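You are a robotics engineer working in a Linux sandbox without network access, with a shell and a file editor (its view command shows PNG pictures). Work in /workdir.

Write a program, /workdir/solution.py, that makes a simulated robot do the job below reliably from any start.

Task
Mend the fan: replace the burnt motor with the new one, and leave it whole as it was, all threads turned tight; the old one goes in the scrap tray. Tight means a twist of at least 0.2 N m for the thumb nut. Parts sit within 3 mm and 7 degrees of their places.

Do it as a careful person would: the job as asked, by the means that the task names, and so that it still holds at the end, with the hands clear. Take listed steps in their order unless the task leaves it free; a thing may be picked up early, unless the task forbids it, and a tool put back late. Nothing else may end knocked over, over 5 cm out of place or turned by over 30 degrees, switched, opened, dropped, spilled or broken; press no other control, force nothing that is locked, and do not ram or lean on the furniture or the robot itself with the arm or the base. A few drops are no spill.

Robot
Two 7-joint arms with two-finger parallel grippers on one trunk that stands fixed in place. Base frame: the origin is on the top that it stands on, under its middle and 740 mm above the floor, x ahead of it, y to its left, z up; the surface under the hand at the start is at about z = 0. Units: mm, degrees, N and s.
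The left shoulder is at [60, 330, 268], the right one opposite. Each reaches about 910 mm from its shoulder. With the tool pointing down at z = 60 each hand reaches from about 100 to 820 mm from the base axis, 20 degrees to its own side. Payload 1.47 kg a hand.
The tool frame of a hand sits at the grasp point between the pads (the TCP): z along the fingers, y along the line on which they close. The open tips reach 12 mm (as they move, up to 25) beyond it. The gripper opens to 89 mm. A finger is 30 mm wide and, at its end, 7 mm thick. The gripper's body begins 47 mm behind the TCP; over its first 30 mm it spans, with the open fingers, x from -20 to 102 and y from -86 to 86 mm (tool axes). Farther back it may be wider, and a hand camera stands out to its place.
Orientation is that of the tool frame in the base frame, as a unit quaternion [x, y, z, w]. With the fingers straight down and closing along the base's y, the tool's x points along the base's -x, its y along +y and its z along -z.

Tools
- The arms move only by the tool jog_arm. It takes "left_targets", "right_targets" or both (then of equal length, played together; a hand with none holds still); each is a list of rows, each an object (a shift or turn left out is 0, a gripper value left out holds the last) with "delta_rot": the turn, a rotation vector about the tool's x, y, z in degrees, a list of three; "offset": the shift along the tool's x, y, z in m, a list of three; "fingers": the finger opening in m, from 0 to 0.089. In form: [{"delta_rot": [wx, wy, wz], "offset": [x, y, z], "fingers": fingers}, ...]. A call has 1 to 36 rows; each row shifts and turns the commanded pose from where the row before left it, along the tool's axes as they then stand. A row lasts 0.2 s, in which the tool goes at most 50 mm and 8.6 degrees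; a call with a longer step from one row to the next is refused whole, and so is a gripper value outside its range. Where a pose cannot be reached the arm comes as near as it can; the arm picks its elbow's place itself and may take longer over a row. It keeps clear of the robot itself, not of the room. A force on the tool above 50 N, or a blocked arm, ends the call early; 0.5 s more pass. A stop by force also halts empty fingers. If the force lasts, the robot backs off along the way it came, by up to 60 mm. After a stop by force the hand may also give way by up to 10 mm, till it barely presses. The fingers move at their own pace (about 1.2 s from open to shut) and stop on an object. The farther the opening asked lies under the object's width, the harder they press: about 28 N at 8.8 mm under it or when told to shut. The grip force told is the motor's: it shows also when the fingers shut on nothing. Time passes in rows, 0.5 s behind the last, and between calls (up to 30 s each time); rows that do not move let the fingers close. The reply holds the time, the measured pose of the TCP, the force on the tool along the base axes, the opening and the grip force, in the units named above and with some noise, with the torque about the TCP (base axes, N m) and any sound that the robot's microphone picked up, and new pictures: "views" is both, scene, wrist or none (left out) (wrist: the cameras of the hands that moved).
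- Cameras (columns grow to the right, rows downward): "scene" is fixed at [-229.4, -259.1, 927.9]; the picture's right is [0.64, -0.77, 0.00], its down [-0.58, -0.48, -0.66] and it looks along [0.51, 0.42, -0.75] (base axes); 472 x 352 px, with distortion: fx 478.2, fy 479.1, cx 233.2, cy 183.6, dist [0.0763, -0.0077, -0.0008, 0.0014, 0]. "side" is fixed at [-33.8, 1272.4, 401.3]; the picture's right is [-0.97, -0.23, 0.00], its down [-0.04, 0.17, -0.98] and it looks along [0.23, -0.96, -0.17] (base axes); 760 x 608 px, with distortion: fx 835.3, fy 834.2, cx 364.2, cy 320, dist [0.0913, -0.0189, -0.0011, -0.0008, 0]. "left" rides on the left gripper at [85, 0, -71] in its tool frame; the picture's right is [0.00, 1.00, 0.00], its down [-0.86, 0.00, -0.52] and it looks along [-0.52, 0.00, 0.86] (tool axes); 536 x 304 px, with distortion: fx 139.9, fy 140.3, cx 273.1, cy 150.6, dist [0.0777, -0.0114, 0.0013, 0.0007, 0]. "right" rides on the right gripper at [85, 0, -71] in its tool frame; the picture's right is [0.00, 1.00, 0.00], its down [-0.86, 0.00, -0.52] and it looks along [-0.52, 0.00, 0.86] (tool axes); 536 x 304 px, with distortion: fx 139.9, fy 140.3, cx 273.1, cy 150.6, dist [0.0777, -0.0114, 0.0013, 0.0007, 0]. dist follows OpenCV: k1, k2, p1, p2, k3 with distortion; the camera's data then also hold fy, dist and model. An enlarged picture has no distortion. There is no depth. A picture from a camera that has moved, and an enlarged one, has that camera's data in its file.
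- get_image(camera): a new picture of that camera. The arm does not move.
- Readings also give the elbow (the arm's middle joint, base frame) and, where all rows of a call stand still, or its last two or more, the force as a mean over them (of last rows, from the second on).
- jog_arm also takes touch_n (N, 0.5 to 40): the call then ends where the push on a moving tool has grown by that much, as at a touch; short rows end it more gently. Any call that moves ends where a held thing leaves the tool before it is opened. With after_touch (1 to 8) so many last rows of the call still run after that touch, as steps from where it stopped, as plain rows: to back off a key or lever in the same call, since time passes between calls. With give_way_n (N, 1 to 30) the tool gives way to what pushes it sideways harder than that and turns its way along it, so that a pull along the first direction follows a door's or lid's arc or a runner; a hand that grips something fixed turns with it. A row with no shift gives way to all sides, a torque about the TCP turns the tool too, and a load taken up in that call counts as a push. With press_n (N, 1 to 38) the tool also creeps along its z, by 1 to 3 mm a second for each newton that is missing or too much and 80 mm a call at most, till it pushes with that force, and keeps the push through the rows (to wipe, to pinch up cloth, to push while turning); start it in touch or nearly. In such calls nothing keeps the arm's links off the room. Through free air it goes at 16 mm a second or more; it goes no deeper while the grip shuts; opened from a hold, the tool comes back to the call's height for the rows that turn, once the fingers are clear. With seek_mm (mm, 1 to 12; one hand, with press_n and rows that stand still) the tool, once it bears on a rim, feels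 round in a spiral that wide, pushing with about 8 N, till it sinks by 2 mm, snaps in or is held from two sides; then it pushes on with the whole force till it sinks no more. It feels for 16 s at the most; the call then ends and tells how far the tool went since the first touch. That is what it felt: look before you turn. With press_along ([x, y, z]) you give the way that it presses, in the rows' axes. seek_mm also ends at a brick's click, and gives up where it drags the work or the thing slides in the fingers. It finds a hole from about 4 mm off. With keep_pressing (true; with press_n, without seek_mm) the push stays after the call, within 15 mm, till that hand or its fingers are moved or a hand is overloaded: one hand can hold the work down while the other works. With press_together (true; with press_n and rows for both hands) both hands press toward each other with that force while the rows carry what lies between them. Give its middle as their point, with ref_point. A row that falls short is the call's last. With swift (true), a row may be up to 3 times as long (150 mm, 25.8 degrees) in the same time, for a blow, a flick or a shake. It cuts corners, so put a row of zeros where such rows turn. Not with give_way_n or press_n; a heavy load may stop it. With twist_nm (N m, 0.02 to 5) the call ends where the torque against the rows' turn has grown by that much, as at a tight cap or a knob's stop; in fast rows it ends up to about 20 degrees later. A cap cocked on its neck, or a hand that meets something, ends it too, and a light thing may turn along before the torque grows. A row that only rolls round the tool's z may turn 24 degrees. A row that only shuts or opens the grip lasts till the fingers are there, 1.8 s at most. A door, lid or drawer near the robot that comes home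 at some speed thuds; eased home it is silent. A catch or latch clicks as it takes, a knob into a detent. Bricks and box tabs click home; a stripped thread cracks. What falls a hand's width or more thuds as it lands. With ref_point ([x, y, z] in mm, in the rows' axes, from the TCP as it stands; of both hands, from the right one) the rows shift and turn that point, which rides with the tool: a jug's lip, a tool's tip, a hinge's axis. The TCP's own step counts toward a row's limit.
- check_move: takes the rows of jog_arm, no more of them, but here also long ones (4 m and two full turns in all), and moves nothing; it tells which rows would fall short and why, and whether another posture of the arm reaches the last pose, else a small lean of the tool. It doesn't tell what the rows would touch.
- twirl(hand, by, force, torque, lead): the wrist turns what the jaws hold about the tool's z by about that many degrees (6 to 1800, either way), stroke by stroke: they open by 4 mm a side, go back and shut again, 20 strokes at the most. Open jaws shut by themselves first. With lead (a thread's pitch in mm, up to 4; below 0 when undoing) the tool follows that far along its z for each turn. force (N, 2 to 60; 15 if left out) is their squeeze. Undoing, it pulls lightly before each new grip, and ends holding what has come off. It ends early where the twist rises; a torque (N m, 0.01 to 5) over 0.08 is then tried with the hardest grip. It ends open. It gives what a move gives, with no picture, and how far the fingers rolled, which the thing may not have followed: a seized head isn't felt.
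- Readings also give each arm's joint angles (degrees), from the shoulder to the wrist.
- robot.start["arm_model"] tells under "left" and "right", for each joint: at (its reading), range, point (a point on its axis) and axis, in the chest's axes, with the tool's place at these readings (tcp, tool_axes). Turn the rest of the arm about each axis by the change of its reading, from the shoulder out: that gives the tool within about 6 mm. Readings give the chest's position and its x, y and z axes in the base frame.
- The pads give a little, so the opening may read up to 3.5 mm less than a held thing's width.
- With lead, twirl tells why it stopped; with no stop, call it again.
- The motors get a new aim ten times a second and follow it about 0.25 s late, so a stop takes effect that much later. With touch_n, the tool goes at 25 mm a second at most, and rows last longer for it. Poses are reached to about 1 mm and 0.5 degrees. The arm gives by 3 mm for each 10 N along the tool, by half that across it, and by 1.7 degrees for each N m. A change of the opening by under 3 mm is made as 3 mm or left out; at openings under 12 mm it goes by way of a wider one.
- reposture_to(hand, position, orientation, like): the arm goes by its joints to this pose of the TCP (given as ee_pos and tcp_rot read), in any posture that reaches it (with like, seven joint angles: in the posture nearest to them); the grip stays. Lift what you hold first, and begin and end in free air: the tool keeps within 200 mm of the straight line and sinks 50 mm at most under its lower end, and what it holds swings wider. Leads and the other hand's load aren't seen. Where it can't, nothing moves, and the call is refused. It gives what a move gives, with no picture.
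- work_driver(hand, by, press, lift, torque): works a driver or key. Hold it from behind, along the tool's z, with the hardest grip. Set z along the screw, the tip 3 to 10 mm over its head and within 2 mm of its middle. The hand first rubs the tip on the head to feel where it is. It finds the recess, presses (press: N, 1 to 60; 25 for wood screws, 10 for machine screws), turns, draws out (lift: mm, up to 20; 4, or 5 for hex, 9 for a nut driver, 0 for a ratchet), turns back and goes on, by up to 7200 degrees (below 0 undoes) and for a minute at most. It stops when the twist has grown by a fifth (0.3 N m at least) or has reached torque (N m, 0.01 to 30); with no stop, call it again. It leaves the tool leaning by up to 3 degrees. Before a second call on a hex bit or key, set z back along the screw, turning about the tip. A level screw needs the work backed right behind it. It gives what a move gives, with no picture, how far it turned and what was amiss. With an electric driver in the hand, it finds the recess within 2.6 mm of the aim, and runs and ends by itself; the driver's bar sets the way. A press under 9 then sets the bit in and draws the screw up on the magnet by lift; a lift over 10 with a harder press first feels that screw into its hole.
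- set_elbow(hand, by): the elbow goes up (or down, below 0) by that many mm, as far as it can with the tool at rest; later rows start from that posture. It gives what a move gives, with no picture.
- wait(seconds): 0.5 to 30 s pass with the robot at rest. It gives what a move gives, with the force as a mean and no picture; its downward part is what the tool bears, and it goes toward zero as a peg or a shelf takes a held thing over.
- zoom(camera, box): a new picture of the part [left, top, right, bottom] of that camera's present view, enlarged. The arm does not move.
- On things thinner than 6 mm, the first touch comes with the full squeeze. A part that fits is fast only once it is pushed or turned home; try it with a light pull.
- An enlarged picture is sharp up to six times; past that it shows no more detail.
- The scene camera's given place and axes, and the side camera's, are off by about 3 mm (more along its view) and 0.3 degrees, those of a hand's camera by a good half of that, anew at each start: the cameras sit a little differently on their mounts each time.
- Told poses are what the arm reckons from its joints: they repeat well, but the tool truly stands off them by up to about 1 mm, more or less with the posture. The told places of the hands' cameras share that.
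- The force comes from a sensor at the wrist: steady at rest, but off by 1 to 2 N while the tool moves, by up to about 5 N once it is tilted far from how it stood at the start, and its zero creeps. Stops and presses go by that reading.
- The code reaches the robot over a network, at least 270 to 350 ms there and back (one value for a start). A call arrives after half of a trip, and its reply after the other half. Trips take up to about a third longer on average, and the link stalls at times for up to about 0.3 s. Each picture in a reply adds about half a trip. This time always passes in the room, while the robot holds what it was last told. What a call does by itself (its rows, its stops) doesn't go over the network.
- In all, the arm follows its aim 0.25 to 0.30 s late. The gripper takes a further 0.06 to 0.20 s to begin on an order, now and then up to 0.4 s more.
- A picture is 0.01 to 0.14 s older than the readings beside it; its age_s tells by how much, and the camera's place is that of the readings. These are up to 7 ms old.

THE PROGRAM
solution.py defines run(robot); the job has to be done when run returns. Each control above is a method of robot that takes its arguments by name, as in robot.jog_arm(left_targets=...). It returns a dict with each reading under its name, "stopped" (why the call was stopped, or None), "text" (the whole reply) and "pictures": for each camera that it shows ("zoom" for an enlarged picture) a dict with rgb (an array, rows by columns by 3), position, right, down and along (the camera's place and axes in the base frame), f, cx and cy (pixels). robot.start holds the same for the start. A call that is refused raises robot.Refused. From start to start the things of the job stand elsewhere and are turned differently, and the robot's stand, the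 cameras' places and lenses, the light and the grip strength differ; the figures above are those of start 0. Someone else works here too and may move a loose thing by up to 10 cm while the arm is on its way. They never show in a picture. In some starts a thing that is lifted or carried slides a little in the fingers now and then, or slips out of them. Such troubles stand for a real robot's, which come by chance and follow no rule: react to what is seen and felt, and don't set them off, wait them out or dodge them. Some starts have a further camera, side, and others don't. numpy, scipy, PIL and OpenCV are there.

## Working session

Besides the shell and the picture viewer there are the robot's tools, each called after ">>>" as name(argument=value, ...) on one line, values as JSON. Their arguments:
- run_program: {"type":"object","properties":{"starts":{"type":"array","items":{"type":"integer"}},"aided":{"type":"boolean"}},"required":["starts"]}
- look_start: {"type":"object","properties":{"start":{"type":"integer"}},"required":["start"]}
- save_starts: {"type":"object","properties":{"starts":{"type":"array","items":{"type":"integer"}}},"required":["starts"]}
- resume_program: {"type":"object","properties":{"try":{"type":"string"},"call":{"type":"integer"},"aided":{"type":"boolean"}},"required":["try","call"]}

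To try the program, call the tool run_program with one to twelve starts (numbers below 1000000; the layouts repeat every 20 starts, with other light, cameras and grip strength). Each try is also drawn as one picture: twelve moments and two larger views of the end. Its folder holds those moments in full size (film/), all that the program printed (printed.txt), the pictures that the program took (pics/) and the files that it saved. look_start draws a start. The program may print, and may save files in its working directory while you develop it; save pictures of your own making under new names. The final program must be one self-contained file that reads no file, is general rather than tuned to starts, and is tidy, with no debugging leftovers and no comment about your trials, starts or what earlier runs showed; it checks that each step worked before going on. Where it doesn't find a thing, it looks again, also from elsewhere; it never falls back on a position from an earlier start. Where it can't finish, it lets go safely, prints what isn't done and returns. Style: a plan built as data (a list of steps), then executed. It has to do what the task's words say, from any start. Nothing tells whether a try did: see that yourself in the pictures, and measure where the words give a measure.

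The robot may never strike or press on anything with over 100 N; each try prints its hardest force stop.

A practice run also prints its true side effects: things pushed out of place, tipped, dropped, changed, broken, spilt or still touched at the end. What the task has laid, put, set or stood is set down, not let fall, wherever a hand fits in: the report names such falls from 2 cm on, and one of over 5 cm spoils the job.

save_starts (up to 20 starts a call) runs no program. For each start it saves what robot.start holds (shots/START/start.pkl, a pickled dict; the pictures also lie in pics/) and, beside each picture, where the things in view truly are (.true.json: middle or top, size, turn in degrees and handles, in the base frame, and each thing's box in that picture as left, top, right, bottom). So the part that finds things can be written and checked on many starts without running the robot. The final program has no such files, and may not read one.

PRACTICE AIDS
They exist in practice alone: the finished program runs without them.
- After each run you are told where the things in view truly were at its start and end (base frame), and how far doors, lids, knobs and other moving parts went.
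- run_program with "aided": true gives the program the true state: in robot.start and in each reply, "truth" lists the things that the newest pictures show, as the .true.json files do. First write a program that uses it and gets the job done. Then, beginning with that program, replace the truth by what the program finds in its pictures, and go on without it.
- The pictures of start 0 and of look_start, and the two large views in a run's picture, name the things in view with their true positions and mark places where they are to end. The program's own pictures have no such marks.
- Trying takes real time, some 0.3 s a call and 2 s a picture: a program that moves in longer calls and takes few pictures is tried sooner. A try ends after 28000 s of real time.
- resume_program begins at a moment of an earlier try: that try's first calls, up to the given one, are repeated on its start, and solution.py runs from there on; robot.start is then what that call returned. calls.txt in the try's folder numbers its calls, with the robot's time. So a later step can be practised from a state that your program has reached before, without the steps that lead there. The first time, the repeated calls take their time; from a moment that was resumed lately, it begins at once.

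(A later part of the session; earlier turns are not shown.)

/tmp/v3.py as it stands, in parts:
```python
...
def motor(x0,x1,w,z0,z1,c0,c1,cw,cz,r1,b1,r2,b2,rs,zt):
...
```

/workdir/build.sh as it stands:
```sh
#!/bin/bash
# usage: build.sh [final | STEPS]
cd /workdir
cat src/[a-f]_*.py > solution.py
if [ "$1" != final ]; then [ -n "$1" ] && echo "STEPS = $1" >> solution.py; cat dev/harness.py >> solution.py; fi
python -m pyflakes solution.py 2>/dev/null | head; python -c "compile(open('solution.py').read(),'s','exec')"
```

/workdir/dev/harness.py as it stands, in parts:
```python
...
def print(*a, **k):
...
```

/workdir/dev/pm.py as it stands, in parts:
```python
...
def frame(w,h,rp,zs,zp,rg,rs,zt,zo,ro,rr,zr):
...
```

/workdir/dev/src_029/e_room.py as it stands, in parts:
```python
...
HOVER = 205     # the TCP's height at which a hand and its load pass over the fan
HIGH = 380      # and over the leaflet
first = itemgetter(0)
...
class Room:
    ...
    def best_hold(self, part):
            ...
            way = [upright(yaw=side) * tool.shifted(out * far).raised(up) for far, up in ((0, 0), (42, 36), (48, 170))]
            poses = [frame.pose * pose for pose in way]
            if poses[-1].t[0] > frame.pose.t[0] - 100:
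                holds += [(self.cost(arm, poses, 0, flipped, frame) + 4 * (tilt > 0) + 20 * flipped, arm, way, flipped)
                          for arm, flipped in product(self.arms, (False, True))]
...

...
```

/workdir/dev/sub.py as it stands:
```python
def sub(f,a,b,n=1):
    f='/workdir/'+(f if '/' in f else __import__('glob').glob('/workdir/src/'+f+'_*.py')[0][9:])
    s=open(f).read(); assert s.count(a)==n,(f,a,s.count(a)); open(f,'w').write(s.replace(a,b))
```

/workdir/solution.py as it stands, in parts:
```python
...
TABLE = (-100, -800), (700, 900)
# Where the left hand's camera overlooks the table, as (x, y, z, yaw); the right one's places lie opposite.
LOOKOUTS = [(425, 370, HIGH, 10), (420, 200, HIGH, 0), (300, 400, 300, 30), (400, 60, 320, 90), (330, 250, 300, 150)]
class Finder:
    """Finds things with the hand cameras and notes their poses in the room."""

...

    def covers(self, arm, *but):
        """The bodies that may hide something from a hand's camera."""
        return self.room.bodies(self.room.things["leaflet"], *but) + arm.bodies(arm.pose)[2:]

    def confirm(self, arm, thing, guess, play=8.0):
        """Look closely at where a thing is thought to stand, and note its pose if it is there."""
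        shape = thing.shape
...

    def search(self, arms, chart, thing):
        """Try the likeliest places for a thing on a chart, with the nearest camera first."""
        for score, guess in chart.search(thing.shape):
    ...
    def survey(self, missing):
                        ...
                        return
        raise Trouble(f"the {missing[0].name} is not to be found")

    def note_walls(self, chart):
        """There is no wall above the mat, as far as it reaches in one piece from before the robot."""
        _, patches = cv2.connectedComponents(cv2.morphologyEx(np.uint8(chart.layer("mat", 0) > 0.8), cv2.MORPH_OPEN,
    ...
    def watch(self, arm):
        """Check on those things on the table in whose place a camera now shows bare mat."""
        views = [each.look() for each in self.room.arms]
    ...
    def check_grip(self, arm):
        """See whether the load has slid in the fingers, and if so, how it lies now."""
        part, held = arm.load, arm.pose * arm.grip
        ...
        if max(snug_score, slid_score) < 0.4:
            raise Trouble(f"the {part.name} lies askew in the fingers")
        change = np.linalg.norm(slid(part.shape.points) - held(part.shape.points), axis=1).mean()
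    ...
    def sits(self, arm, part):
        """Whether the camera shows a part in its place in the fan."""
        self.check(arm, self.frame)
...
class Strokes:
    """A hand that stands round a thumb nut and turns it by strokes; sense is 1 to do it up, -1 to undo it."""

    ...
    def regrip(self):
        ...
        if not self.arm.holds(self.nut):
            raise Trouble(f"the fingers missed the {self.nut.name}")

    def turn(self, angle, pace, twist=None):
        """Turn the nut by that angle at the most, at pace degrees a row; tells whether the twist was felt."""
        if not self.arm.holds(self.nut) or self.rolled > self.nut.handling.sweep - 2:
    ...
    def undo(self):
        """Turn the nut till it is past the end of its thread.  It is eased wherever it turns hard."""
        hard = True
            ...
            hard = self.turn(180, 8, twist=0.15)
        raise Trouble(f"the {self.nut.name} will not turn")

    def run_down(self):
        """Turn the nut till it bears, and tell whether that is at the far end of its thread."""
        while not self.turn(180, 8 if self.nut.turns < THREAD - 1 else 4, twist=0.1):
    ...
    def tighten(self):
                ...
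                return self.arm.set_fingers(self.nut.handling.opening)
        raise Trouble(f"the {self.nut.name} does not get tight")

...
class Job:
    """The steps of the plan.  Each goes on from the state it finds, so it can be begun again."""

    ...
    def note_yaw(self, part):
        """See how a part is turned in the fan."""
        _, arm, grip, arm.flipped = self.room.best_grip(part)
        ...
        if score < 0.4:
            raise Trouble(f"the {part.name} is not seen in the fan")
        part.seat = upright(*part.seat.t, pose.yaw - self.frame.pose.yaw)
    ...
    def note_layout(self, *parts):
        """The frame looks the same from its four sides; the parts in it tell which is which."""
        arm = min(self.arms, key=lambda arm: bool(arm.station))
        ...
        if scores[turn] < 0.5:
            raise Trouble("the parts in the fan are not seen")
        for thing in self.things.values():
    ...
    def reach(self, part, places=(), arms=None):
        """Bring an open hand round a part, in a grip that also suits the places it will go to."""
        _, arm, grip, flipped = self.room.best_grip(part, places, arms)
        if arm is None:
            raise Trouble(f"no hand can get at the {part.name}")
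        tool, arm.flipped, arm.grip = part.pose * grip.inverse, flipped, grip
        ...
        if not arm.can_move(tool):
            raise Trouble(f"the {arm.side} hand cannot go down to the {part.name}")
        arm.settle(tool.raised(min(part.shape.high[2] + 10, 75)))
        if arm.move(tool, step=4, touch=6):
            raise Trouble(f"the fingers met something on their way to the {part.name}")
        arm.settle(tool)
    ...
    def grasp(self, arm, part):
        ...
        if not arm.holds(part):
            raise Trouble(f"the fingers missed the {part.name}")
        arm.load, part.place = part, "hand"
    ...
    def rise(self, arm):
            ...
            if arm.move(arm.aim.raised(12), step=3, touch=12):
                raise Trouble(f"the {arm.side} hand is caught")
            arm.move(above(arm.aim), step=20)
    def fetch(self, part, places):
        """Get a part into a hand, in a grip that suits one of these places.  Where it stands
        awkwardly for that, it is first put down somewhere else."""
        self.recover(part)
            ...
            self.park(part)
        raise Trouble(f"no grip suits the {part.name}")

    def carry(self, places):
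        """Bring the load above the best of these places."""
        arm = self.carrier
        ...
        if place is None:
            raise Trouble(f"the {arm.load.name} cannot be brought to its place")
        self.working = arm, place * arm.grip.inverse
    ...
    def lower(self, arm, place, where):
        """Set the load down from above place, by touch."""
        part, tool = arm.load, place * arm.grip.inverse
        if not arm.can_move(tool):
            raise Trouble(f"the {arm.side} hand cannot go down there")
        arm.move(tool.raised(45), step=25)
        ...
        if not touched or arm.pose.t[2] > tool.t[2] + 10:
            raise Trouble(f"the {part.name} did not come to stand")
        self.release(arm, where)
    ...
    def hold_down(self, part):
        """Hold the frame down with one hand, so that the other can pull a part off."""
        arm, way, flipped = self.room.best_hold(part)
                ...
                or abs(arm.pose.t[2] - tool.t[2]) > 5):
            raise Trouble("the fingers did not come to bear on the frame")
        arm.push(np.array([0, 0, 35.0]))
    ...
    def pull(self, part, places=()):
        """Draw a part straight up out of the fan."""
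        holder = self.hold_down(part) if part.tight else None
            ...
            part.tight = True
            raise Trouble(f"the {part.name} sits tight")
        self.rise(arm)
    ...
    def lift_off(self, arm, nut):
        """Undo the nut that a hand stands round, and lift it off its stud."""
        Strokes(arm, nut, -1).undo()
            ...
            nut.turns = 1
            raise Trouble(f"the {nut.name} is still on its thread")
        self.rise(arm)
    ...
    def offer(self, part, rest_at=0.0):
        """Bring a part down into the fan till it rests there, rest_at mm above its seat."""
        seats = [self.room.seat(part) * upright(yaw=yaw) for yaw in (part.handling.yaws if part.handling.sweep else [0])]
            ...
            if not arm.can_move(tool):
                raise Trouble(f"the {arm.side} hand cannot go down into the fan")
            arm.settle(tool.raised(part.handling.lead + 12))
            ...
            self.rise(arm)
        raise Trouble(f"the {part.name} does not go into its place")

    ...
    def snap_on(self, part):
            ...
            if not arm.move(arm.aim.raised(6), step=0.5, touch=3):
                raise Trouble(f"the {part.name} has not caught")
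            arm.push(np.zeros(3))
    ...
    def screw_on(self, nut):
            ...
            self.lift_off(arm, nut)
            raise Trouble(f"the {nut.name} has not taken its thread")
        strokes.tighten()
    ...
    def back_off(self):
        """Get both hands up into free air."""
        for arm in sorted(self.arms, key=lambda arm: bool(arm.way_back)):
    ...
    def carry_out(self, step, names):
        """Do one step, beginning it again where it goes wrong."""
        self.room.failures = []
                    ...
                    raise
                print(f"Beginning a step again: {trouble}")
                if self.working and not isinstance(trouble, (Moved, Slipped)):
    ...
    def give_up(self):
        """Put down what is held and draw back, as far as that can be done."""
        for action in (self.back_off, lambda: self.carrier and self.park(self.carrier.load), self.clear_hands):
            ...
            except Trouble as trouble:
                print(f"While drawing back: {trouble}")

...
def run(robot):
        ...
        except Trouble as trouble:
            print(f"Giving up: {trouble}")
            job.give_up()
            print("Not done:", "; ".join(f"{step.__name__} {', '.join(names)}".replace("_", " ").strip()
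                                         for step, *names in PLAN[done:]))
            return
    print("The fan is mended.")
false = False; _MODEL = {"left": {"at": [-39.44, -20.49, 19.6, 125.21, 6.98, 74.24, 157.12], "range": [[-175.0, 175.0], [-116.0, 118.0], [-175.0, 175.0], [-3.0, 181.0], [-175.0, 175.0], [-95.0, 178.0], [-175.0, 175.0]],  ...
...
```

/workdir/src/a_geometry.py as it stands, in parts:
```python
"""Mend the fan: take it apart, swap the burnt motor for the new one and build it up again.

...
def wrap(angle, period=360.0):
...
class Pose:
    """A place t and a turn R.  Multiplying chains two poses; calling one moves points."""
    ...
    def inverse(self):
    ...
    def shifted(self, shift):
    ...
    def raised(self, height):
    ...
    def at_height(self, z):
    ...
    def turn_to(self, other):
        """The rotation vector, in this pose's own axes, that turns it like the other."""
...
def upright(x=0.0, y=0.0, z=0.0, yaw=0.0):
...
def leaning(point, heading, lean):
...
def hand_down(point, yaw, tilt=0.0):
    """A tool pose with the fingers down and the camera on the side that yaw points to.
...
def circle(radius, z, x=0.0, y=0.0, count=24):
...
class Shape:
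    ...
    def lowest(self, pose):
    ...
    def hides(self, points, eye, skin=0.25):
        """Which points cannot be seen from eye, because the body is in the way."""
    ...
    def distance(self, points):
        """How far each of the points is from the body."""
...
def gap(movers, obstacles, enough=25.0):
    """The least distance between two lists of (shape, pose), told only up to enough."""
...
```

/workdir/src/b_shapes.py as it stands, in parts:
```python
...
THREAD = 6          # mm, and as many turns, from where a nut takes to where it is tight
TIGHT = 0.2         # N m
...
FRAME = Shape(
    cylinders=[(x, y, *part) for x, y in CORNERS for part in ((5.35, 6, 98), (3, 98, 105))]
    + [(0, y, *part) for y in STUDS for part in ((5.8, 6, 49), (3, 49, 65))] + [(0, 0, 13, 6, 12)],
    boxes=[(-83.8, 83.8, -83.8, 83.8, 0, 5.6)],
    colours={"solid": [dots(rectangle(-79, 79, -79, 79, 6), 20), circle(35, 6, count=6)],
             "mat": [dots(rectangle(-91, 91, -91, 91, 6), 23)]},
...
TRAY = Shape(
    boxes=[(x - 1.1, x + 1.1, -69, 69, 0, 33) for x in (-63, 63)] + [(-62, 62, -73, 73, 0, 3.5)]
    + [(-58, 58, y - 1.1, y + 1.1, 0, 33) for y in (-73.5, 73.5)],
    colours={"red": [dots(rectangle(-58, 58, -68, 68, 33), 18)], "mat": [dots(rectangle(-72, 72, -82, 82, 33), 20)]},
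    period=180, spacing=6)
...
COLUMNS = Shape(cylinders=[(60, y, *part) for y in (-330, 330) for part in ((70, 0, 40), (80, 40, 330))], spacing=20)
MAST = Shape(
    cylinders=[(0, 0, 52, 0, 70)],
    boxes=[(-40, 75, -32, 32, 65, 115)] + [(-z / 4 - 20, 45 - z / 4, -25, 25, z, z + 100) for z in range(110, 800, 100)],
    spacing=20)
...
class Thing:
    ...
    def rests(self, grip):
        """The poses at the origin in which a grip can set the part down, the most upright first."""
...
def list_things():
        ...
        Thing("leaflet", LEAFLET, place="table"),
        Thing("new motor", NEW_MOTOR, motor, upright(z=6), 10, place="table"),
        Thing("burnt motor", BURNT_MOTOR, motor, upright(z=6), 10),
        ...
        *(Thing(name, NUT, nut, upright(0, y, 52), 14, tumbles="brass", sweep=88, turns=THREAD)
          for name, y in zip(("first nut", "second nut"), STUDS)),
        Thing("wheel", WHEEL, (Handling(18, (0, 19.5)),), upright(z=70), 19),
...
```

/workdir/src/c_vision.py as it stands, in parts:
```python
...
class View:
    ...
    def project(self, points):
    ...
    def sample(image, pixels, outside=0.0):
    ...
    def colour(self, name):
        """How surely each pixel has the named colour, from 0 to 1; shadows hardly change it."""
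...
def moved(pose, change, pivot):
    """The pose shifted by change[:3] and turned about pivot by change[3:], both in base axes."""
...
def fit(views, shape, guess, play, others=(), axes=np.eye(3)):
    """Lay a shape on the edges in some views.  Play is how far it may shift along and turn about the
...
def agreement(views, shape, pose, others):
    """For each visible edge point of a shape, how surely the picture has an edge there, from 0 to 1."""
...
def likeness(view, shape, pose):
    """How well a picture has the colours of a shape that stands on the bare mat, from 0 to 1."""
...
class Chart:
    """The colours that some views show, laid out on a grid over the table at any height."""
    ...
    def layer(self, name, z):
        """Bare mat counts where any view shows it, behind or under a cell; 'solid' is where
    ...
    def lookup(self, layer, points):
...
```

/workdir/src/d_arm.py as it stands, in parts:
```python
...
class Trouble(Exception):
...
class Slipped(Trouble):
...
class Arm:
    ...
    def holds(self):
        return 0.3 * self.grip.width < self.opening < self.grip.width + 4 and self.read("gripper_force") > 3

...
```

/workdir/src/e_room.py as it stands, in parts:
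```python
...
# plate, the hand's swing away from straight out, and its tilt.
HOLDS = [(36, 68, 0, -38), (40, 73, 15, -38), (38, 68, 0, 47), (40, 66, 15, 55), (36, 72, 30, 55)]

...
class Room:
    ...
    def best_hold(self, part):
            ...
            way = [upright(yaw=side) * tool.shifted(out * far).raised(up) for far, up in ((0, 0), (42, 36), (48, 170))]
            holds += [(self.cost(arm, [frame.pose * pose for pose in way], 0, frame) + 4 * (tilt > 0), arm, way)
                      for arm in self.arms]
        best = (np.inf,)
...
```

```bash
cd /workdir; cat > /tmp/e2.py <<'EOF'
exec(open('/workdir/dev/sub.py').read())
sub('e','''HOLDS = [(36, 68, 0, -38), (40, 73, 15, -38), (38, 68, 0, 47), (40, 66, 15, 55), (36, 72, 30, 55)]''',
'''HOLDS = [(42, 68, -15, 55), (42, 72, -30, 63), (42, 66, 15, 55), (36, 68, 0, -38), (40, 73, 15, -38)]''')
sub('e','''            holds += [(self.cost(arm, [frame.pose * pose for pose in way], 0, frame) + 4 * (tilt > 0), arm, way)
                      for arm in self.arms]''','''            poses = [frame.pose * pose for pose in way]
            if poses[-1].t[0] > frame.pose.t[0] - 100:      # not from between the fan and the trunk
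                holds += [(self.cost(arm, poses, 0, frame) + max(0, y - 68), arm, way) for arm in self.arms]''')
EOF
python /tmp/e2.py; cat > src/f_job.py <<'EOF'


# ------------------------------------------------------------------------------------- finding

TABLE = (-100, -800), (700, 900)
# Where the left hand's camera overlooks the table, as (x, y, z, yaw); the right one's places lie opposite.
LOOKOUTS = [(425, 370, HIGH, 10), (420, 200, HIGH, 0), (300, 400, 300, 30), (400, 60, 320, 90), (330, 250, 300, 150)]


class Finder:
    """Finds things with the hand cameras and notes their poses in the room."""

    def __init__(self, room):
        self.room, self.frame, self.leaflet = room, room.things["frame"], room.things["leaflet"]
        self.chart = None           # of the whole table, from the last survey

    def covers(self, arm, *but):
        """The bodies that may hide something from a hand's camera."""
        return self.room.bodies(self.leaflet, *but) + arm.bodies(arm.pose)[2:]

    def confirm(self, arm, thing, guess, play=8.0):
        """Look closely at where a thing is thought to stand, and note its pose if it is there."""
        shape = thing.shape
        view = arm.look(guess(shape.points), margin=play + 6)
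        turn = min(np.degrees(play / shape.radius), 12) * (shape.period > 1)
        pose, score = fit([view], shape, guess, [play, play, 0, 0, 0, turn], self.covers(arm, thing))
        if score < 0.45 or (thing.place != "tray" and not arm.load and likeness(view, shape, pose) < 0.1):
            return False
        self.room.note(thing, pose)
        return True

    def candidates(self, chart, thing):
        """The poses in which a chart may show a thing standing on the mat."""
        for score, guess in chart.search(thing.shape):
            taken = any(np.linalg.norm(pose.t - guess.t) < 0.4 * shape.radius + 5 and pose.t[2] < 3
                        for shape, pose in self.room.bodies(thing))
            if score > 0.1 and not taken:
                before = thing.pose.yaw if thing.pose else guess.yaw
                yield upright(*guess.t, before + wrap(guess.yaw - before, thing.shape.period))

    def search(self, arms, chart, thing):
        """Try the likeliest places for a thing on a chart, with the nearest camera first."""
        for guess in self.candidates(chart, thing):
            if thing is self.leaflet:
                self.room.note(thing, guess)
                return True
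            if any(self.confirm(arm, thing, guess, 12)
                   for arm in sorted(arms, key=lambda arm: np.linalg.norm(arm.pose.t - guess.t))):
                return True
        return False

    def overviews(self):
        """Charts of the whole table, seen from more and more places."""
        arms, views = [arm for arm in self.room.arms if not arm.way_back], []
        for rank, (x, y, z, yaw) in enumerate(LOOKOUTS):
            for arm in arms:
                lookout = hand_down([x, arm.outward * y, z if self.leaflet.pose else HIGH], arm.outward * yaw)
                with suppress(Trouble):
                    (self.room.travel if rank else self.room.go)(arm, lookout)
                if rank or arm is arms[-1]:
                    views += [each.look() for each in ([arm] if rank else arms)]
                    self.note_walls(Chart(views, *TABLE, 3))
                    self.chart = Chart(views[:], np.maximum(TABLE[0], self.room.low[:2]), self.room.high[:2], 3)
                    yield self.chart

    def survey(self, missing):
        """Look over the table till these things are found."""
        for chart in self.overviews():
            missing = [thing for thing in missing if not self.search(self.room.arms, chart, thing)]
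            if not missing:
                return
        raise Trouble(f"the {missing[0].name} is not to be found")

    def note_walls(self, chart):
        """There is no wall above the mat, as far as it reaches in one piece from before the robot."""
        _, patches = cv2.connectedComponents(cv2.morphologyEx(np.uint8(chart.layer("mat", 0) > 0.8), cv2.MORPH_OPEN,
                                                              np.ones((5, 5))))
        mat = (patches > 0) & np.isin(patches, patches[np.linalg.norm(chart.grid, axis=2) < 400])
        xs, ys = chart.grid[mat.sum(1) > 30, 0, 0], chart.grid[0, mat.sum(0) > 30, 1]
        if len(xs) and len(ys):
            self.room.low[1] = min(self.room.low[1], ys.min())
            self.room.high = np.maximum(self.room.high, [xs.max(), ys.max(), 0])

    def check(self, arm, thing):
        """Look at a thing once more.  If it is not where it was, ask for a new start."""
        before = thing.pose
        if self.confirm(arm, thing, before):
            return
        near = before.t[:2] - 170, before.t[:2] + 170
        if thing.handlings:
            thing.place = "lost"
        elif not self.search([arm], Chart([arm.look(before(thing.shape.points), margin=120)], *near, 2), thing):
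            arm.move(above(arm.aim))
            self.survey([thing])
        raise Moved(f"the {thing.name} is not where it was")

    def watch(self, arm):
        """Check on those things on the table in whose place a camera now shows bare mat."""
        views = [each.look() for each in self.room.arms]
        for thing in self.room.things.values():
            if thing.place == "table" and thing is not self.leaflet:
                body = thing.pose(np.vstack([points for name, points in thing.shape.colours.items() if name != "mat"]))
                if max(view.sample(view.colour("mat"), view.project(body)[None]).mean() for view in views) > 0.8:
                    self.check(arm, thing)

    def bare_places(self, arm, rest):
        """Poses in which an arm's load would rest free on the mat, the handiest first."""
        chart, points = self.chart, rest(arm.load.shape.points[::3])
        bare = np.uint8(chart.layer("mat", 0) > 0.5)
        for body, pose in self.room.bodies():
            cells = (pose(body.points)[:, :2] - chart.low) / chart.cell
            cv2.fillConvexPoly(bare, cv2.convexHull(np.int32(cells[:, ::-1]).copy()), 0)
        free = distance_transform_edt(bare) * chart.cell
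        spots = chart.grid[::7, ::7][free[::7, ::7] > (45 if rest.lean < 1 else 80)]
        reach = np.linalg.norm(spots - arm.shoulder[:2], axis=1)
        awkward = np.abs(reach - np.clip(reach, 290, 520)) + 2 * np.maximum(0, 150 - spots[:, 0])
        spots = spots[np.argsort(np.linalg.norm(spots - self.frame.pose.t[:2], axis=1) + 3 * awkward)]
        places = (upright(*spot, 0, yaw) for spot in spots for yaw in range(0, 360, 45))
        return list(islice((place * rest for place in places if chart.lookup(free, place(points)).min() > 33), 400))

    def check_grip(self, arm):
        """See whether the load has slid in the fingers, and if so, how it lies now."""
        part, held = arm.load, arm.pose * arm.grip.pose
        if part.soft:
            return
        views = [arm.look(held(part.shape.points), margin=8)]
        twist = 2 * (part.shape.period > 1)
        _, snug_score = fit(views, part.shape, held, [1, 0.7, 1, 0.5, 1, twist], axes=arm.pose.R)
        slid, slid_score = fit(views, part.shape, held, [6, 0.7, 8, 0.5, 12, twist], axes=arm.pose.R)
        change = np.linalg.norm(slid(part.shape.points) - held(part.shape.points), axis=1).mean()
        if max(snug_score, slid_score) < 0.4:
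            arm.grip.makeshift = True
        elif slid_score > snug_score + 0.05 and change > 2:
            arm.grip.pose = arm.pose.inverse * slid

    def sits(self, arm, part):
        """Whether the camera shows a part in its place in the fan."""
        self.check(arm, self.frame)
        seat, covers = self.room.seat(part), self.covers(arm, part)
        views = [arm.look(seat(part.shape.points), margin=10)]
        twist = 3 * (part.shape.period > 1)
        _, seated = fit(views, part.shape, seat, [1, 1, 0.5, 0.5, 0.5, twist], covers)
        _, astray = fit(views, part.shape, seat.raised(5), [3, 3, 7, 6, 6, 2 * twist], covers)
        return seated > max(0.55, astray - 0.12)

    # Parts that have fallen

    def viewpoints(self, point):
        """The arm that best looks at a point, and two poses for it that show the point from different sides."""
        covers, choices = self.room.bodies(self.leaflet) + [(MAST, Pose()), (COLUMNS, Pose())], []
        near = point + circle(8, 8, count=6)
        for arm in self.room.arms:
            poses = [hand_down([*point[:2], HOVER], yaw) * Pose([x, y, 0]) for yaw in range(0, 360, 30)
                     for x, y in ((0, 0), (70, 0), (20, -110), (20, 110))]
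            eyes = np.array([(pose * arm.lens_tool.inverse)(arm.lens.eye) for pose in poses])
            hidden = [np.any([body.hides(at.inverse(near), at.inverse(eye)) for body, at in covers], 0) for eye in eyes]
            costs = (np.array([self.room.cost(arm, [pose], arm.opening) for pose in poses]) + 20 * np.mean(hidden, 1)
                     + np.linalg.norm(eyes - point, axis=1) / 25 + 2 * bool(arm.station) + 10 * bool(arm.load))
            pairs = costs + costs[:, None] + np.maximum(0, 160 - np.linalg.norm(eyes - eyes[:, None], axis=2)) / 4
            choices.append((pairs.min(), arm, [poses[k] for k in np.unravel_index(pairs.argmin(), pairs.shape)]))
        cost, arm, poses = min(choices, key=first)
        return arm, sorted(poses, key=lambda pose: np.linalg.norm(arm.pose.turn_to(pose))) if cost < np.inf else []

    def look_round(self, point, margin):
        arm, poses = self.viewpoints(point)
        views = []
        for pose in poses:
            self.room.travel(arm, pose)
            views.append(arm.look(point + [[0, 0, -20], [0, 0, 20]], margin))
        return views

    def leads(self, part):
        """Poses near which a lost part may lie: first round where it was last, then on the whole table."""
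        last = part.pose
        middle = last(part.shape.middle)
        near = Chart(self.look_round(middle * [1, 1, 0], 170), middle[:2] - 200, middle[:2] + 200, 2)
        for chart in chain([near] * bool(near.views), self.overviews()):
            if part.tumbles:
                known = self.room.bodies(self.leaflet) + [(MAST, Pose()), (COLUMNS, Pose())]
                points = (point for score, point in chart.patches(part.tumbles) if score > 0.1
                          and min(body.distance(pose.inverse(point)) for body, pose in known) > 3)
                yield from (Pose(point - part.shape.middle) for point in islice(points, 2))
            else:
                yield from islice(self.candidates(chart, part), 1)
                yield from [self.landing(part, last.at_height(0))] * (chart is near)

    def landing(self, part, pose):
        """The lowest pose at which a part has room among the known things, from about this one upwards."""
        pose = pose.raised(max(-part.shape.lowest(pose), -12))
        bodies = self.room.bodies(self.leaflet)
        while gap([(part.shape, pose)], bodies, 1) < 0.01:
            pose = pose.raised(1.5)
        return pose

    def guesses(self, part, lead):
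        """The ways in which a part may lie near a lead, and the play to allow each."""
        middle, seat = lead(part.shape.middle), self.room.seat(part)
        twist = 12 * (part.shape.period > 1)
        if np.linalg.norm((middle - seat.t)[:2]) < 40:
            for yaw, lift in product(range(0, part.shape.period, 24), (0, 6)):
                yield seat.raised(lift) * upright(yaw=wrap(yaw, part.shape.period)), [3, 3, 3, 4, 4, twist]
        if part.tumbles:
            for lean in (0, 180, 90, 47, 22, 135, 160):
                for heading in range(0, 360, 20 if lean % 180 else 360):
                    pose = leaning(middle, heading, lean) * Pose(-part.shape.middle)
                    yield self.landing(part, pose), [9, 9, 1.5, 9, 9, 0]
        else:
            for change in np.random.default_rng(0).normal(size=(300, 6)) * np.linspace(0, 1, 300)[:, None] ** 0.5:
                pose = moved(lead, change * [35, 35, 0, 25, 25, 40], middle)
                yield self.landing(part, pose.at_height(0)), [12, 12, 8, 12, 12, twist]

    def examine(self, part, lead):
        """Look closely at a lead, and if the part is there, note how it lies."""
        shape, covers = part.shape, self.room.bodies(self.leaflet)
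        views = self.look_round(lead(shape.middle), 1.5 * shape.size + 15)
        best = (0.0, None)
        for guess, play in self.guesses(part, lead) if views else ():
            pose, score = fit(views, shape, guess, play, covers)
            best = max(best, ((agreement(views, shape, pose, covers) - 0.58).sum(), pose), key=first)
            if score > 0.82 and not part.tumbles:
                break
        if best[1]:
            self.note_fallen(part, best[1])
        return bool(best[1])

    def note_fallen(self, part, pose):
        shape, off = part.shape, self.room.seat(part).inverse * pose
        if shape.period == 1:
            pose = leaning(pose.t, pose.heading, pose.lean)
        if (np.linalg.norm(off.t[:2]) < 3 and off.t[2] < (THREAD + 3 if part.sweep else 2) and off.lean < 7
                and abs(wrap(off.yaw, shape.period)) < 6):
            part.place = "fan"
        elif pose.lean < 8 and pose.t[2] < 2.5:
            part.place, pose = "table", upright(*pose.t[:2], 0, pose.yaw)
        else:
            part.place = "astray"
        self.room.note(part, pose)

    def hunt(self, part):
        """Find a part that has fallen or been moved, however it lies."""
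        if not any(self.examine(part, lead) for lead in self.leads(part)):
            raise Trouble(f"the {part.name} is not to be found")


# ------------------------------------------------------------------------------------- threads

class Strokes:
    """A hand that stands round a thumb nut and turns it by strokes; sense is 1 to do it up, -1 to undo it."""

    def __init__(self, arm, nut, sense):
        self.arm, self.nut, self.sense = arm, nut, sense
        self.middle, self.idle_twist = arm.aim, arm.twist

    @property
    def rolled(self):
        return self.sense * self.middle.turn_to(self.arm.aim)[2]

    def open_at(self, rolled):
        self.arm.set_fingers(self.arm.grip.opening)
        self.arm.move(self.arm.aim * upright(yaw=self.sense * (rolled - self.rolled)), turn=22)

    def regrip(self):
        self.open_at(-self.nut.sweep)
        self.idle_twist = self.arm.twist
        self.arm.set_fingers(0)
        if not self.arm.holds:
            self.nut.place = "lost"
            raise Trouble(f"the fingers missed the {self.nut.name}")

    def turn(self, angle, pace, twist=None):
        """Turn the nut by that angle at the most, at pace degrees a row; tells whether the twist was felt."""
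        if not self.arm.holds or self.rolled > self.nut.sweep - 2:
            self.regrip()
        before = self.rolled
        angle = min(angle, self.nut.sweep - before)
        felt = self.arm.move(self.arm.aim * upright(yaw=self.sense * angle), turn=pace, twist=twist)
        self.nut.turns += self.sense * (self.rolled - before) / 360
        return felt

    def undo(self):
        """Turn the nut till it is past the end of its thread.  It is eased wherever it turns hard."""
        hard = True
        for _ in range(4 * THREAD + 10):
            if self.nut.turns < -0.3:
                return self.open_at(0)
            if hard:
                self.regrip()
                self.turn(40, 2)
                self.regrip()
            hard = self.turn(180, 8, twist=0.15)
        raise Trouble(f"the {self.nut.name} will not turn")

    def run_down(self):
        """Turn the nut till it bears, and tell whether that is at the far end of its thread."""
        while not self.turn(180, 8 if self.nut.turns < THREAD - 1 else 4, twist=0.1):
            if self.nut.turns > THREAD + 2:
                self.nut.turns = THREAD
                return False
        return self.nut.turns > THREAD - 1

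    def tighten(self):
        """Turn on in small steps till the fingers have slid round on the nut or the twist is twice
        what counts as tight.  It must have been well over that."""
        most = 0.0
        for steps in (18, 11):
            self.regrip()
            for _ in range(steps):
                if most < 2 * TIGHT:
                    self.turn(4, 2.1)
                    most = max(most, self.arm.twist - self.idle_twist)
        self.nut.turns = THREAD
        self.arm.set_fingers(self.arm.grip.opening)
        if most < 1.2 * TIGHT:
            raise Trouble(f"the {self.nut.name} does not get tight")


# ----------------------------------------------------------------------------------------- job

class Job:
    """The steps of the plan.  Each goes on from the state it finds, so it can be begun again."""

    def __init__(self, robot):
        link = Link(robot)
        self.arms = [Arm(link, side) for side in ("left", "right")]
        self.things = list_things()
        self.frame = self.things["frame"]
        self.room = Room(self.arms, self.things)
        self.finder = Finder(self.room)
        self.working = None         # the arm that is at work, and the tool pose it is making for

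    @property
    def carrier(self):
        return next((arm for arm in self.arms if arm.load), None)

    # Getting to know the table and the fan

    def survey(self, *things):
        for arm in self.arms:
            arm.move(arm.aim.at_height(max(HIGH, arm.aim.t[2])))
        self.finder.survey(things)

    def calibrate(self, frame):
        """Learn how each camera sits on its hand, by looking at the fan from two sides."""
        for arm in self.arms:
            poses = [hand_down(frame.pose([0, 0, HOVER + 25]), yaw) for yaw in range(0, 360, 15)]
            costs = np.array([self.room.cost(arm, [pose], arm.opening) for pose in poses])
            best = np.argmin(costs + np.roll(costs, -12))
            views = []
            for pose in (poses[best], poses[(best + 12) % 24]):
                self.room.travel(arm, pose)
                self.finder.check(arm, frame)
                views.append(arm.look(frame.pose(FRAME.points), margin=8))
            arm.mount, pose = calibrate(views, FRAME, frame.pose)
            self.room.note(frame, pose)

    def look_into_fan(self):
        """A close view of the fan from above, and the arm that took it."""
        options = [(self.room.cost(arm, [pose], arm.opening) + 3 * bool(arm.station), arm, pose) for arm in self.arms
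                   for pose in (hand_down(self.frame.pose([0, 0, HOVER]), yaw) for yaw in range(0, 360, 30))]
        _, arm, pose = min(options, key=first)
        self.working = arm, pose
        self.room.travel(arm, pose)
        self.finder.check(arm, self.frame)
        return [arm.look(self.frame.pose(circle(70, 55)), margin=8)], arm

    def note_yaw(self, part):
        """See how a part is turned in the fan."""
        views, arm = self.look_into_fan()
        covers = self.finder.covers(arm, part)
        fits = [fit(views, part.shape, part.pose * upright(yaw=yaw), [1, 1, 0, 0, 0, 8], covers)
                for yaw in range(0, part.shape.period, 12)]
        pose, score = max(fits, key=itemgetter(1))
        if score < 0.4:
            raise Trouble(f"the {part.name} is not seen in the fan")
        part.seat = upright(*part.seat.t, pose.yaw - self.frame.pose.yaw)
        self.room.note(self.frame, self.frame.pose)

    def note_layout(self, *parts):
        """The frame looks the same from its four sides; the parts in it tell which is which."""
        views, _ = self.look_into_fan()
        scores = {}
        for turn in range(0, 360, 90):
            bodies = [(part.shape, self.frame.pose * upright(yaw=turn) * part.seat) for part in parts]
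            scores[turn] = np.mean([fit(views, *body, [1, 1, 0, 0, 0, 1], [b for b in bodies if b is not body])[1]
                                    for body in bodies])
        turn = max(scores, key=scores.get)
        if scores[turn] < 0.5:
            raise Trouble("the parts in the fan are not seen")
        for name in ("wheel", "guard"):
            self.things[name].seat = upright(yaw=-turn) * self.things[name].seat
        self.room.note(self.frame, self.frame.pose * upright(yaw=turn))

    # Taking hold and letting go

    def reach(self, part, places=(), arms=None):
        """Bring an open hand round a part, in a grip that also suits the places it will go to."""
        _, arm, grip = self.room.best_grip(part, places, arms)
        if arm is None:
            part.place = "fan" if part.place == "fan" else "lost"
            raise Trouble(f"no hand can get at the {part.name}")
        self.working, arm.grip = (arm, grip.tool(part.pose)), grip
        if grip.makeshift and part.place == "table":
            looker, poses = self.finder.viewpoints(part.pose(part.shape.middle))
            for pose in poses[:1]:
                self.room.travel(looker, pose)
                self.finder.check(looker, part)
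        self.room.travel(arm, *self.room.way(part, part.pose, grip))
        arm.set_fingers(grip.opening)
        if not arm.can_move(grip.tool(part.pose)):
            raise Trouble(f"the {arm.side} hand cannot go down to the {part.name}")
        if part.place == "fan":
            self.finder.check(arm, self.frame)
        elif not grip.makeshift:
            self.finder.check(arm, part)
            arm.settle(grip.tool(part.pose).at_height(125))
            self.finder.check(arm, part)
        tool = grip.tool(part.pose)
        arm.settle(drawn(tool, 45 if grip.makeshift else min(part.shape.high[2] + 10, 75)))
        if arm.move(tool, step=4, touch=6):
            if arm.pose.t[2] > tool.t[2] + 2.5:
                part.place = "lost"
                raise Trouble(f"the fingers met something on their way to the {part.name}")
            tool = tool.at_height(arm.pose.t[2] + 1)
        arm.settle(tool)
        return arm

    def grasp(self, arm, part):
        held = arm.grip.pose
        arm.grip.pose = held.shifted((arm.pose.inverse(part.pose.t) - held.t) * [1, 0, 1])
        arm.set_fingers(0)
        arm.load, part.place = (part, "hand") if arm.holds else (None, "lost")
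        if not arm.load:
            raise Trouble(f"the fingers missed the {part.name}")

    def release(self, arm, place):
        part, arm.load = arm.load, None
        part.place = place
        self.room.note(part, arm.pose * arm.grip.pose)
        arm.set_fingers(arm.grip.opening)

    def rise(self, arm):
        """Go up to the height of travel; as long as the hand is among things, stop at any touch."""
        if arm.pose.t[2] < HOVER - 3:
            if arm.move(drawn(arm.aim, np.clip(140 - arm.pose.t[2], 12, 45)), step=4, touch=12):
                raise Trouble(f"the {arm.side} hand is caught")
            arm.move(above(arm.aim), step=20)

    def pick_up(self, part, places=()):
        arm = self.reach(part, places)
        self.grasp(arm, part)
        self.rise(arm)

    def carry(self, places):
        """Bring the load above the best of these places."""
        arm = self.carrier
        _, place = self.room.best_place(arm.load, places, arm, arm.grip)
        if place is None:
            raise Trouble(f"the {arm.load.name} cannot be brought to its place")
        self.working = arm, arm.grip.tool(place)
        self.room.travel(arm, *self.room.way(arm.load, place, arm.grip))
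        return arm, place

    def lower(self, arm, place, where):
        """Set the load down from above place, by touch."""
        part = arm.load
        if not arm.grip.makeshift:
            self.finder.check_grip(arm)
        tool = arm.grip.tool(place)
        if not arm.can_move(tool):
            raise Trouble(f"the {arm.side} hand cannot go down there")
        arm.move(tool.raised(45), step=25)
        touched = arm.move(tool.raised(12), step=5, touch=4) or arm.move(tool.raised(-8), step=1.5, touch=2.5)
        if not touched or arm.pose.t[2] > tool.t[2] + (25 if arm.grip.makeshift else 11):
            raise Trouble(f"the {part.name} did not come to stand")
        self.release(arm, "lost" if arm.grip.makeshift else where)
        part.pose = place
        self.rise(arm)
        if part.place == where:
            self.finder.check(arm, part)

    def park(self, part):
        """Put the part that is in the hand down on the mat, as near to upright as the grip allows."""
        arm = self.carrier
        choices = (self.finder.bare_places(arm, rest) for rest in part.rests(arm.grip) or [Pose()])
        _, place = self.carry(next((places for places in choices if self.room.best_place(part, places, arm, arm.grip)[1]), []))
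        self.finder.watch(arm)
        self.lower(arm, place, "table")

    def recover(self, part):
        """Find a part that is lost, and get one that lies or is held anyhow to stand on the mat."""
        for _ in range(6):
            if part.place == "lost":
                self.finder.hunt(part)
            if part.place == "astray":
                self.pick_up(part)
            if part.place != "hand" or not self.carrier.grip.makeshift:
                return
            self.park(part)
        raise Trouble(f"the {part.name} will not stand")

    def fetch(self, part, places):
        """Get a part into a hand, in a grip that suits one of these places.  Where it stands
        awkwardly for that, it is first put down somewhere else."""
        for _ in range(3):
            if part.place == "table":
                self.pick_up(part, places)
            arm = self.carrier
            if not arm.grip.makeshift and self.room.best_place(part, places, arm, arm.grip)[1]:
                return
            self.park(part)
            self.recover(part)
        raise Trouble(f"no grip suits the {part.name}")

    def hold_down(self, part):
        """Hold the frame down with one hand, so that the other can pull a part off."""
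        arm, way = self.room.best_hold(part)
        self.working = arm, self.frame.pose * way[0]
        self.room.travel(arm, *(self.frame.pose * pose for pose in way))
        arm.set_fingers(0)
        self.finder.check(arm, self.frame)
        tool, *way = (self.frame.pose * pose for pose in way)
        arm.move(way[0], step=25)
        arm.way_back = [tool.raised(10), *way]
        if (arm.move(tool.raised(8), step=5, touch=5) or not arm.move(tool.raised(-5), step=1.5, touch=3)
                or abs(arm.pose.t[2] - tool.t[2]) > 5):
            raise Trouble("the fingers did not come to bear on the frame")
        arm.push(np.array([0, 0, 35.0]))
        arm.station = arm.joints, arm.pose
        return arm

    def end_hold(self, arm):
        way, arm.way_back = arm.way_back, []
        for pose, step in zip(way, (4, 15, 30)):
            arm.move(pose, step=step)

    # Taking the fan apart

    def pull(self, part, places=()):
        """Draw a part straight up out of the fan."""
        holder = self.hold_down(part) if part.tight else None
        arm = self.reach(part, places, [self.room.other(holder)] if holder else None)
        self.grasp(arm, part)
        if holder:
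            arm.move(arm.aim.raised(22), step=1.5)
        elif arm.move(arm.aim.raised(part.lead), step=2.5, touch=9):
            arm.push(np.zeros(3))
            self.release(arm, "fan")
            part.tight = True
            raise Trouble(f"the {part.name} sits tight")
        self.rise(arm)
        if holder:
            self.end_hold(holder)

    def take_off(self, part):
        if part.place == "fan":
            self.pull(part)
        if part.place == "hand":
            self.park(part)
        self.recover(part)

    def lift_off(self, arm, nut):
        """Undo the nut that a hand stands round, and lift it off its stud."""
        Strokes(arm, nut, -1).undo()
        arm.move(arm.aim.raised(THREAD))
        nut.pose = nut.pose.raised(THREAD)
        self.grasp(arm, nut)
        if arm.move(arm.aim.raised(nut.lead), step=1, touch=4):
            self.release(arm, "fan")
            nut.turns = 1
            raise Trouble(f"the {nut.name} is still on its thread")
        self.rise(arm)

    def unscrew(self, nut):
        if nut.place == "fan":
            self.lift_off(self.reach(nut), nut)
        self.take_off(nut)

    def scrap(self, motor):
        tray = self.things["tray"]
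        spots = sorted(product((-22, 0, 22), repeat=2), key=np.linalg.norm)
        places = [upright(x, y, 4, yaw) for x, y in spots for yaw in range(0, 360, 45)]
        places = [tray.pose * place for place in places if gap([(motor.shape, place.raised(10))], [(TRAY, Pose())]) > 8]
        if motor.place == "fan":
            self.pull(motor, places)
        if motor.place != "tray":
            self.fetch(motor, places)
            arm, place = self.carry(places)
            inside = tray.pose.inverse * place
            self.finder.check(arm, tray)
            self.lower(arm, tray.pose * inside, "tray")
        if motor.place != "tray":
            raise Moved(f"the {motor.name} may not lie in the tray")

    # Building it up again

    def ease_in(self, arm, tool, rest_at):
        """Lower the load till it bears, at most rest_at mm above its seat.  Where it is held up sooner, it is
        first pressed a little and left to slide in, and then moved round.  Tells whether it has got there."""
        idle, heights = arm.force, [np.inf]
        for _ in range(8):
            if not arm.move(arm.aim.at_height(tool.t[2] - 5), step=2, touch=4):
                break
            arm.push(idle + [0, 0, 8], rounds=3)
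            heights.append(arm.pose.t[2])
            if heights[-1] < tool.t[2] + rest_at + 2:
                arm.push(idle, rounds=2)
                return True
            if heights[-1] > heights[-2] - 0.5:
                arm.seek()
                if arm.pose.t[2] > heights[-1] - 1:
                    break
            arm.push(idle, rounds=1)
        return False

    def offer(self, part, rest_at=0.0):
        """Bring a part down into the fan till it rests there, rest_at mm above its seat."""
        yaws = part.handlings[0].yaws if part.sweep else [0]
        seats = [self.room.seat(part) * upright(yaw=yaw) for yaw in yaws]
        self.fetch(part, seats)
        arm, seat = self.carry(seats)
        seat = self.frame.pose.inverse * seat
        for _ in range(2):
            self.finder.check(arm, self.frame)
            self.finder.check_grip(arm)
            tool = arm.grip.tool(self.frame.pose * seat)
            if arm.grip.makeshift:
                raise Slipped(f"the {part.name} lies askew in the fingers")
            if not arm.can_move(tool):
                raise Trouble(f"the {arm.side} hand cannot go down into the fan")
            arm.settle(tool.raised(part.lead + 12))
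            if self.ease_in(arm, tool, rest_at):
                return arm, tool
            self.rise(arm)
        raise Trouble(f"the {part.name} does not go into its place")

    def leave(self, arm, part):
        """Draw the open hand back from a part in the fan, and see that it sits there."""
        self.rise(arm)
        if not self.finder.sits(arm, part):
            part.place = "lost"
            raise Trouble(f"the {part.name} is not seen in its place")

    def put_in(self, part):
        if part.place != "fan":
            arm, _ = self.offer(part)
            self.release(arm, "fan")
            self.leave(arm, part)

    def snap_on(self, part):
        if part.place == "fan":
            arm = self.reach(part)
            self.grasp(arm, part)
        else:
            arm, _ = self.offer(part, rest_at=5.5)
        for force in (12, 24, 34, 42):
            if arm.push(np.array([0, 0, force]), rounds=2, until="heard"):
                break
        arm.push(np.zeros(3))
        if not arm.move(arm.aim.raised(6), step=0.5, touch=3):
            raise Trouble(f"the {part.name} has not caught")
        arm.push(np.zeros(3))
        self.release(arm, "fan")
        self.leave(arm, part)

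    def screw_on(self, nut):
        if nut.place == "fan":
            arm = self.reach(nut)
        else:
            nut.turns = 0
            arm, tool = self.offer(nut, rest_at=THREAD)
            self.release(arm, "fan")
            arm.move(arm.aim.at_height(tool.t[2]), step=2)
        strokes = Strokes(arm, nut, 1)
        if not strokes.run_down():
            strokes.open_at(0)
            self.lift_off(arm, nut)
            raise Trouble(f"the {nut.name} has not taken its thread")
        strokes.tighten()
        self.leave(arm, nut)

    def clear_hands(self):
        for arm in self.arms:
            self.room.rest(arm)

    # Going through the plan

    def back_off(self):
        """Get both hands up into free air."""
        for arm in sorted(self.arms, key=lambda arm: bool(arm.way_back)):
            if arm.way_back:
                self.end_hold(arm)
            elif arm.pose.t[2] < HOVER - 3:
                if not arm.load and arm.read("gripper_force") > 3:
                    arm.set_fingers(min(89, arm.opening + 14))
                self.rise(arm)

    def carry_out(self, step, names):
        """Do one step, beginning it again where it goes wrong."""
        self.room.failures = []
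        for tries_left in range(7, -1, -1):
            try:
                self.working = None
                self.back_off()
                for thing in sorted(self.things.values(), key=lambda thing: thing.place != "hand"):
                    self.recover(thing)
                return step(self, *(self.things[name] for name in names))
            except Trouble as trouble:
                if not tries_left:
                    raise
                print(f"Beginning a step again: {trouble}")
                if self.working and not isinstance(trouble, (Moved, Slipped)):
                    self.room.failures.append(self.working)
                    if self.carrier:
                        self.carrier.grip.makeshift = True

    def give_up(self):
        """Put down what is held and draw back, as far as that can be done."""
        for action in (self.back_off, lambda: self.carrier and self.park(self.carrier.load), self.clear_hands):
            try:
                action()
            except Trouble as trouble:
                print(f"While drawing back: {trouble}")


PLAN = [
    (Job.survey, "leaflet", "tray", "frame", "new motor"),
    (Job.calibrate, "frame"),
    (Job.take_off, "guard"),
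    (Job.note_yaw, "wheel"),
    (Job.take_off, "wheel"),
    (Job.note_layout, "burnt motor", "bridge", "first nut", "second nut"),
    (Job.unscrew, "first nut"),
    (Job.unscrew, "second nut"),
    (Job.take_off, "bridge"),
    (Job.take_off, "grommet"),
    (Job.scrap, "burnt motor"),
    (Job.put_in, "new motor"),
    (Job.put_in, "grommet"),
    (Job.put_in, "bridge"),
    (Job.screw_on, "first nut"),
    (Job.screw_on, "second nut"),
    (Job.put_in, "wheel"),
    (Job.snap_on, "guard"),
    (Job.clear_hands,),
]


def run(robot):
    job = Job(robot)
    for done, (step, *names) in enumerate(PLAN):
        try:
            job.carry_out(step, names)
        except Trouble as trouble:
            print(f"Giving up: {trouble}")
            job.give_up()
            print("Not done:", "; ".join(f"{step.__name__} {', '.join(names)}".replace("_", " ").strip()
                                         for step, *names in PLAN[done:]))
            return
    print("The fan is mended.")
EOF
./build.sh final; awk 'length>120{print FILENAME": "FNR": "length}' src/*.py
```

```text
src/b_shapes.py: 67: 121
src/d_arm.py: 138: 130
src/f_job.py: 485: 127
```

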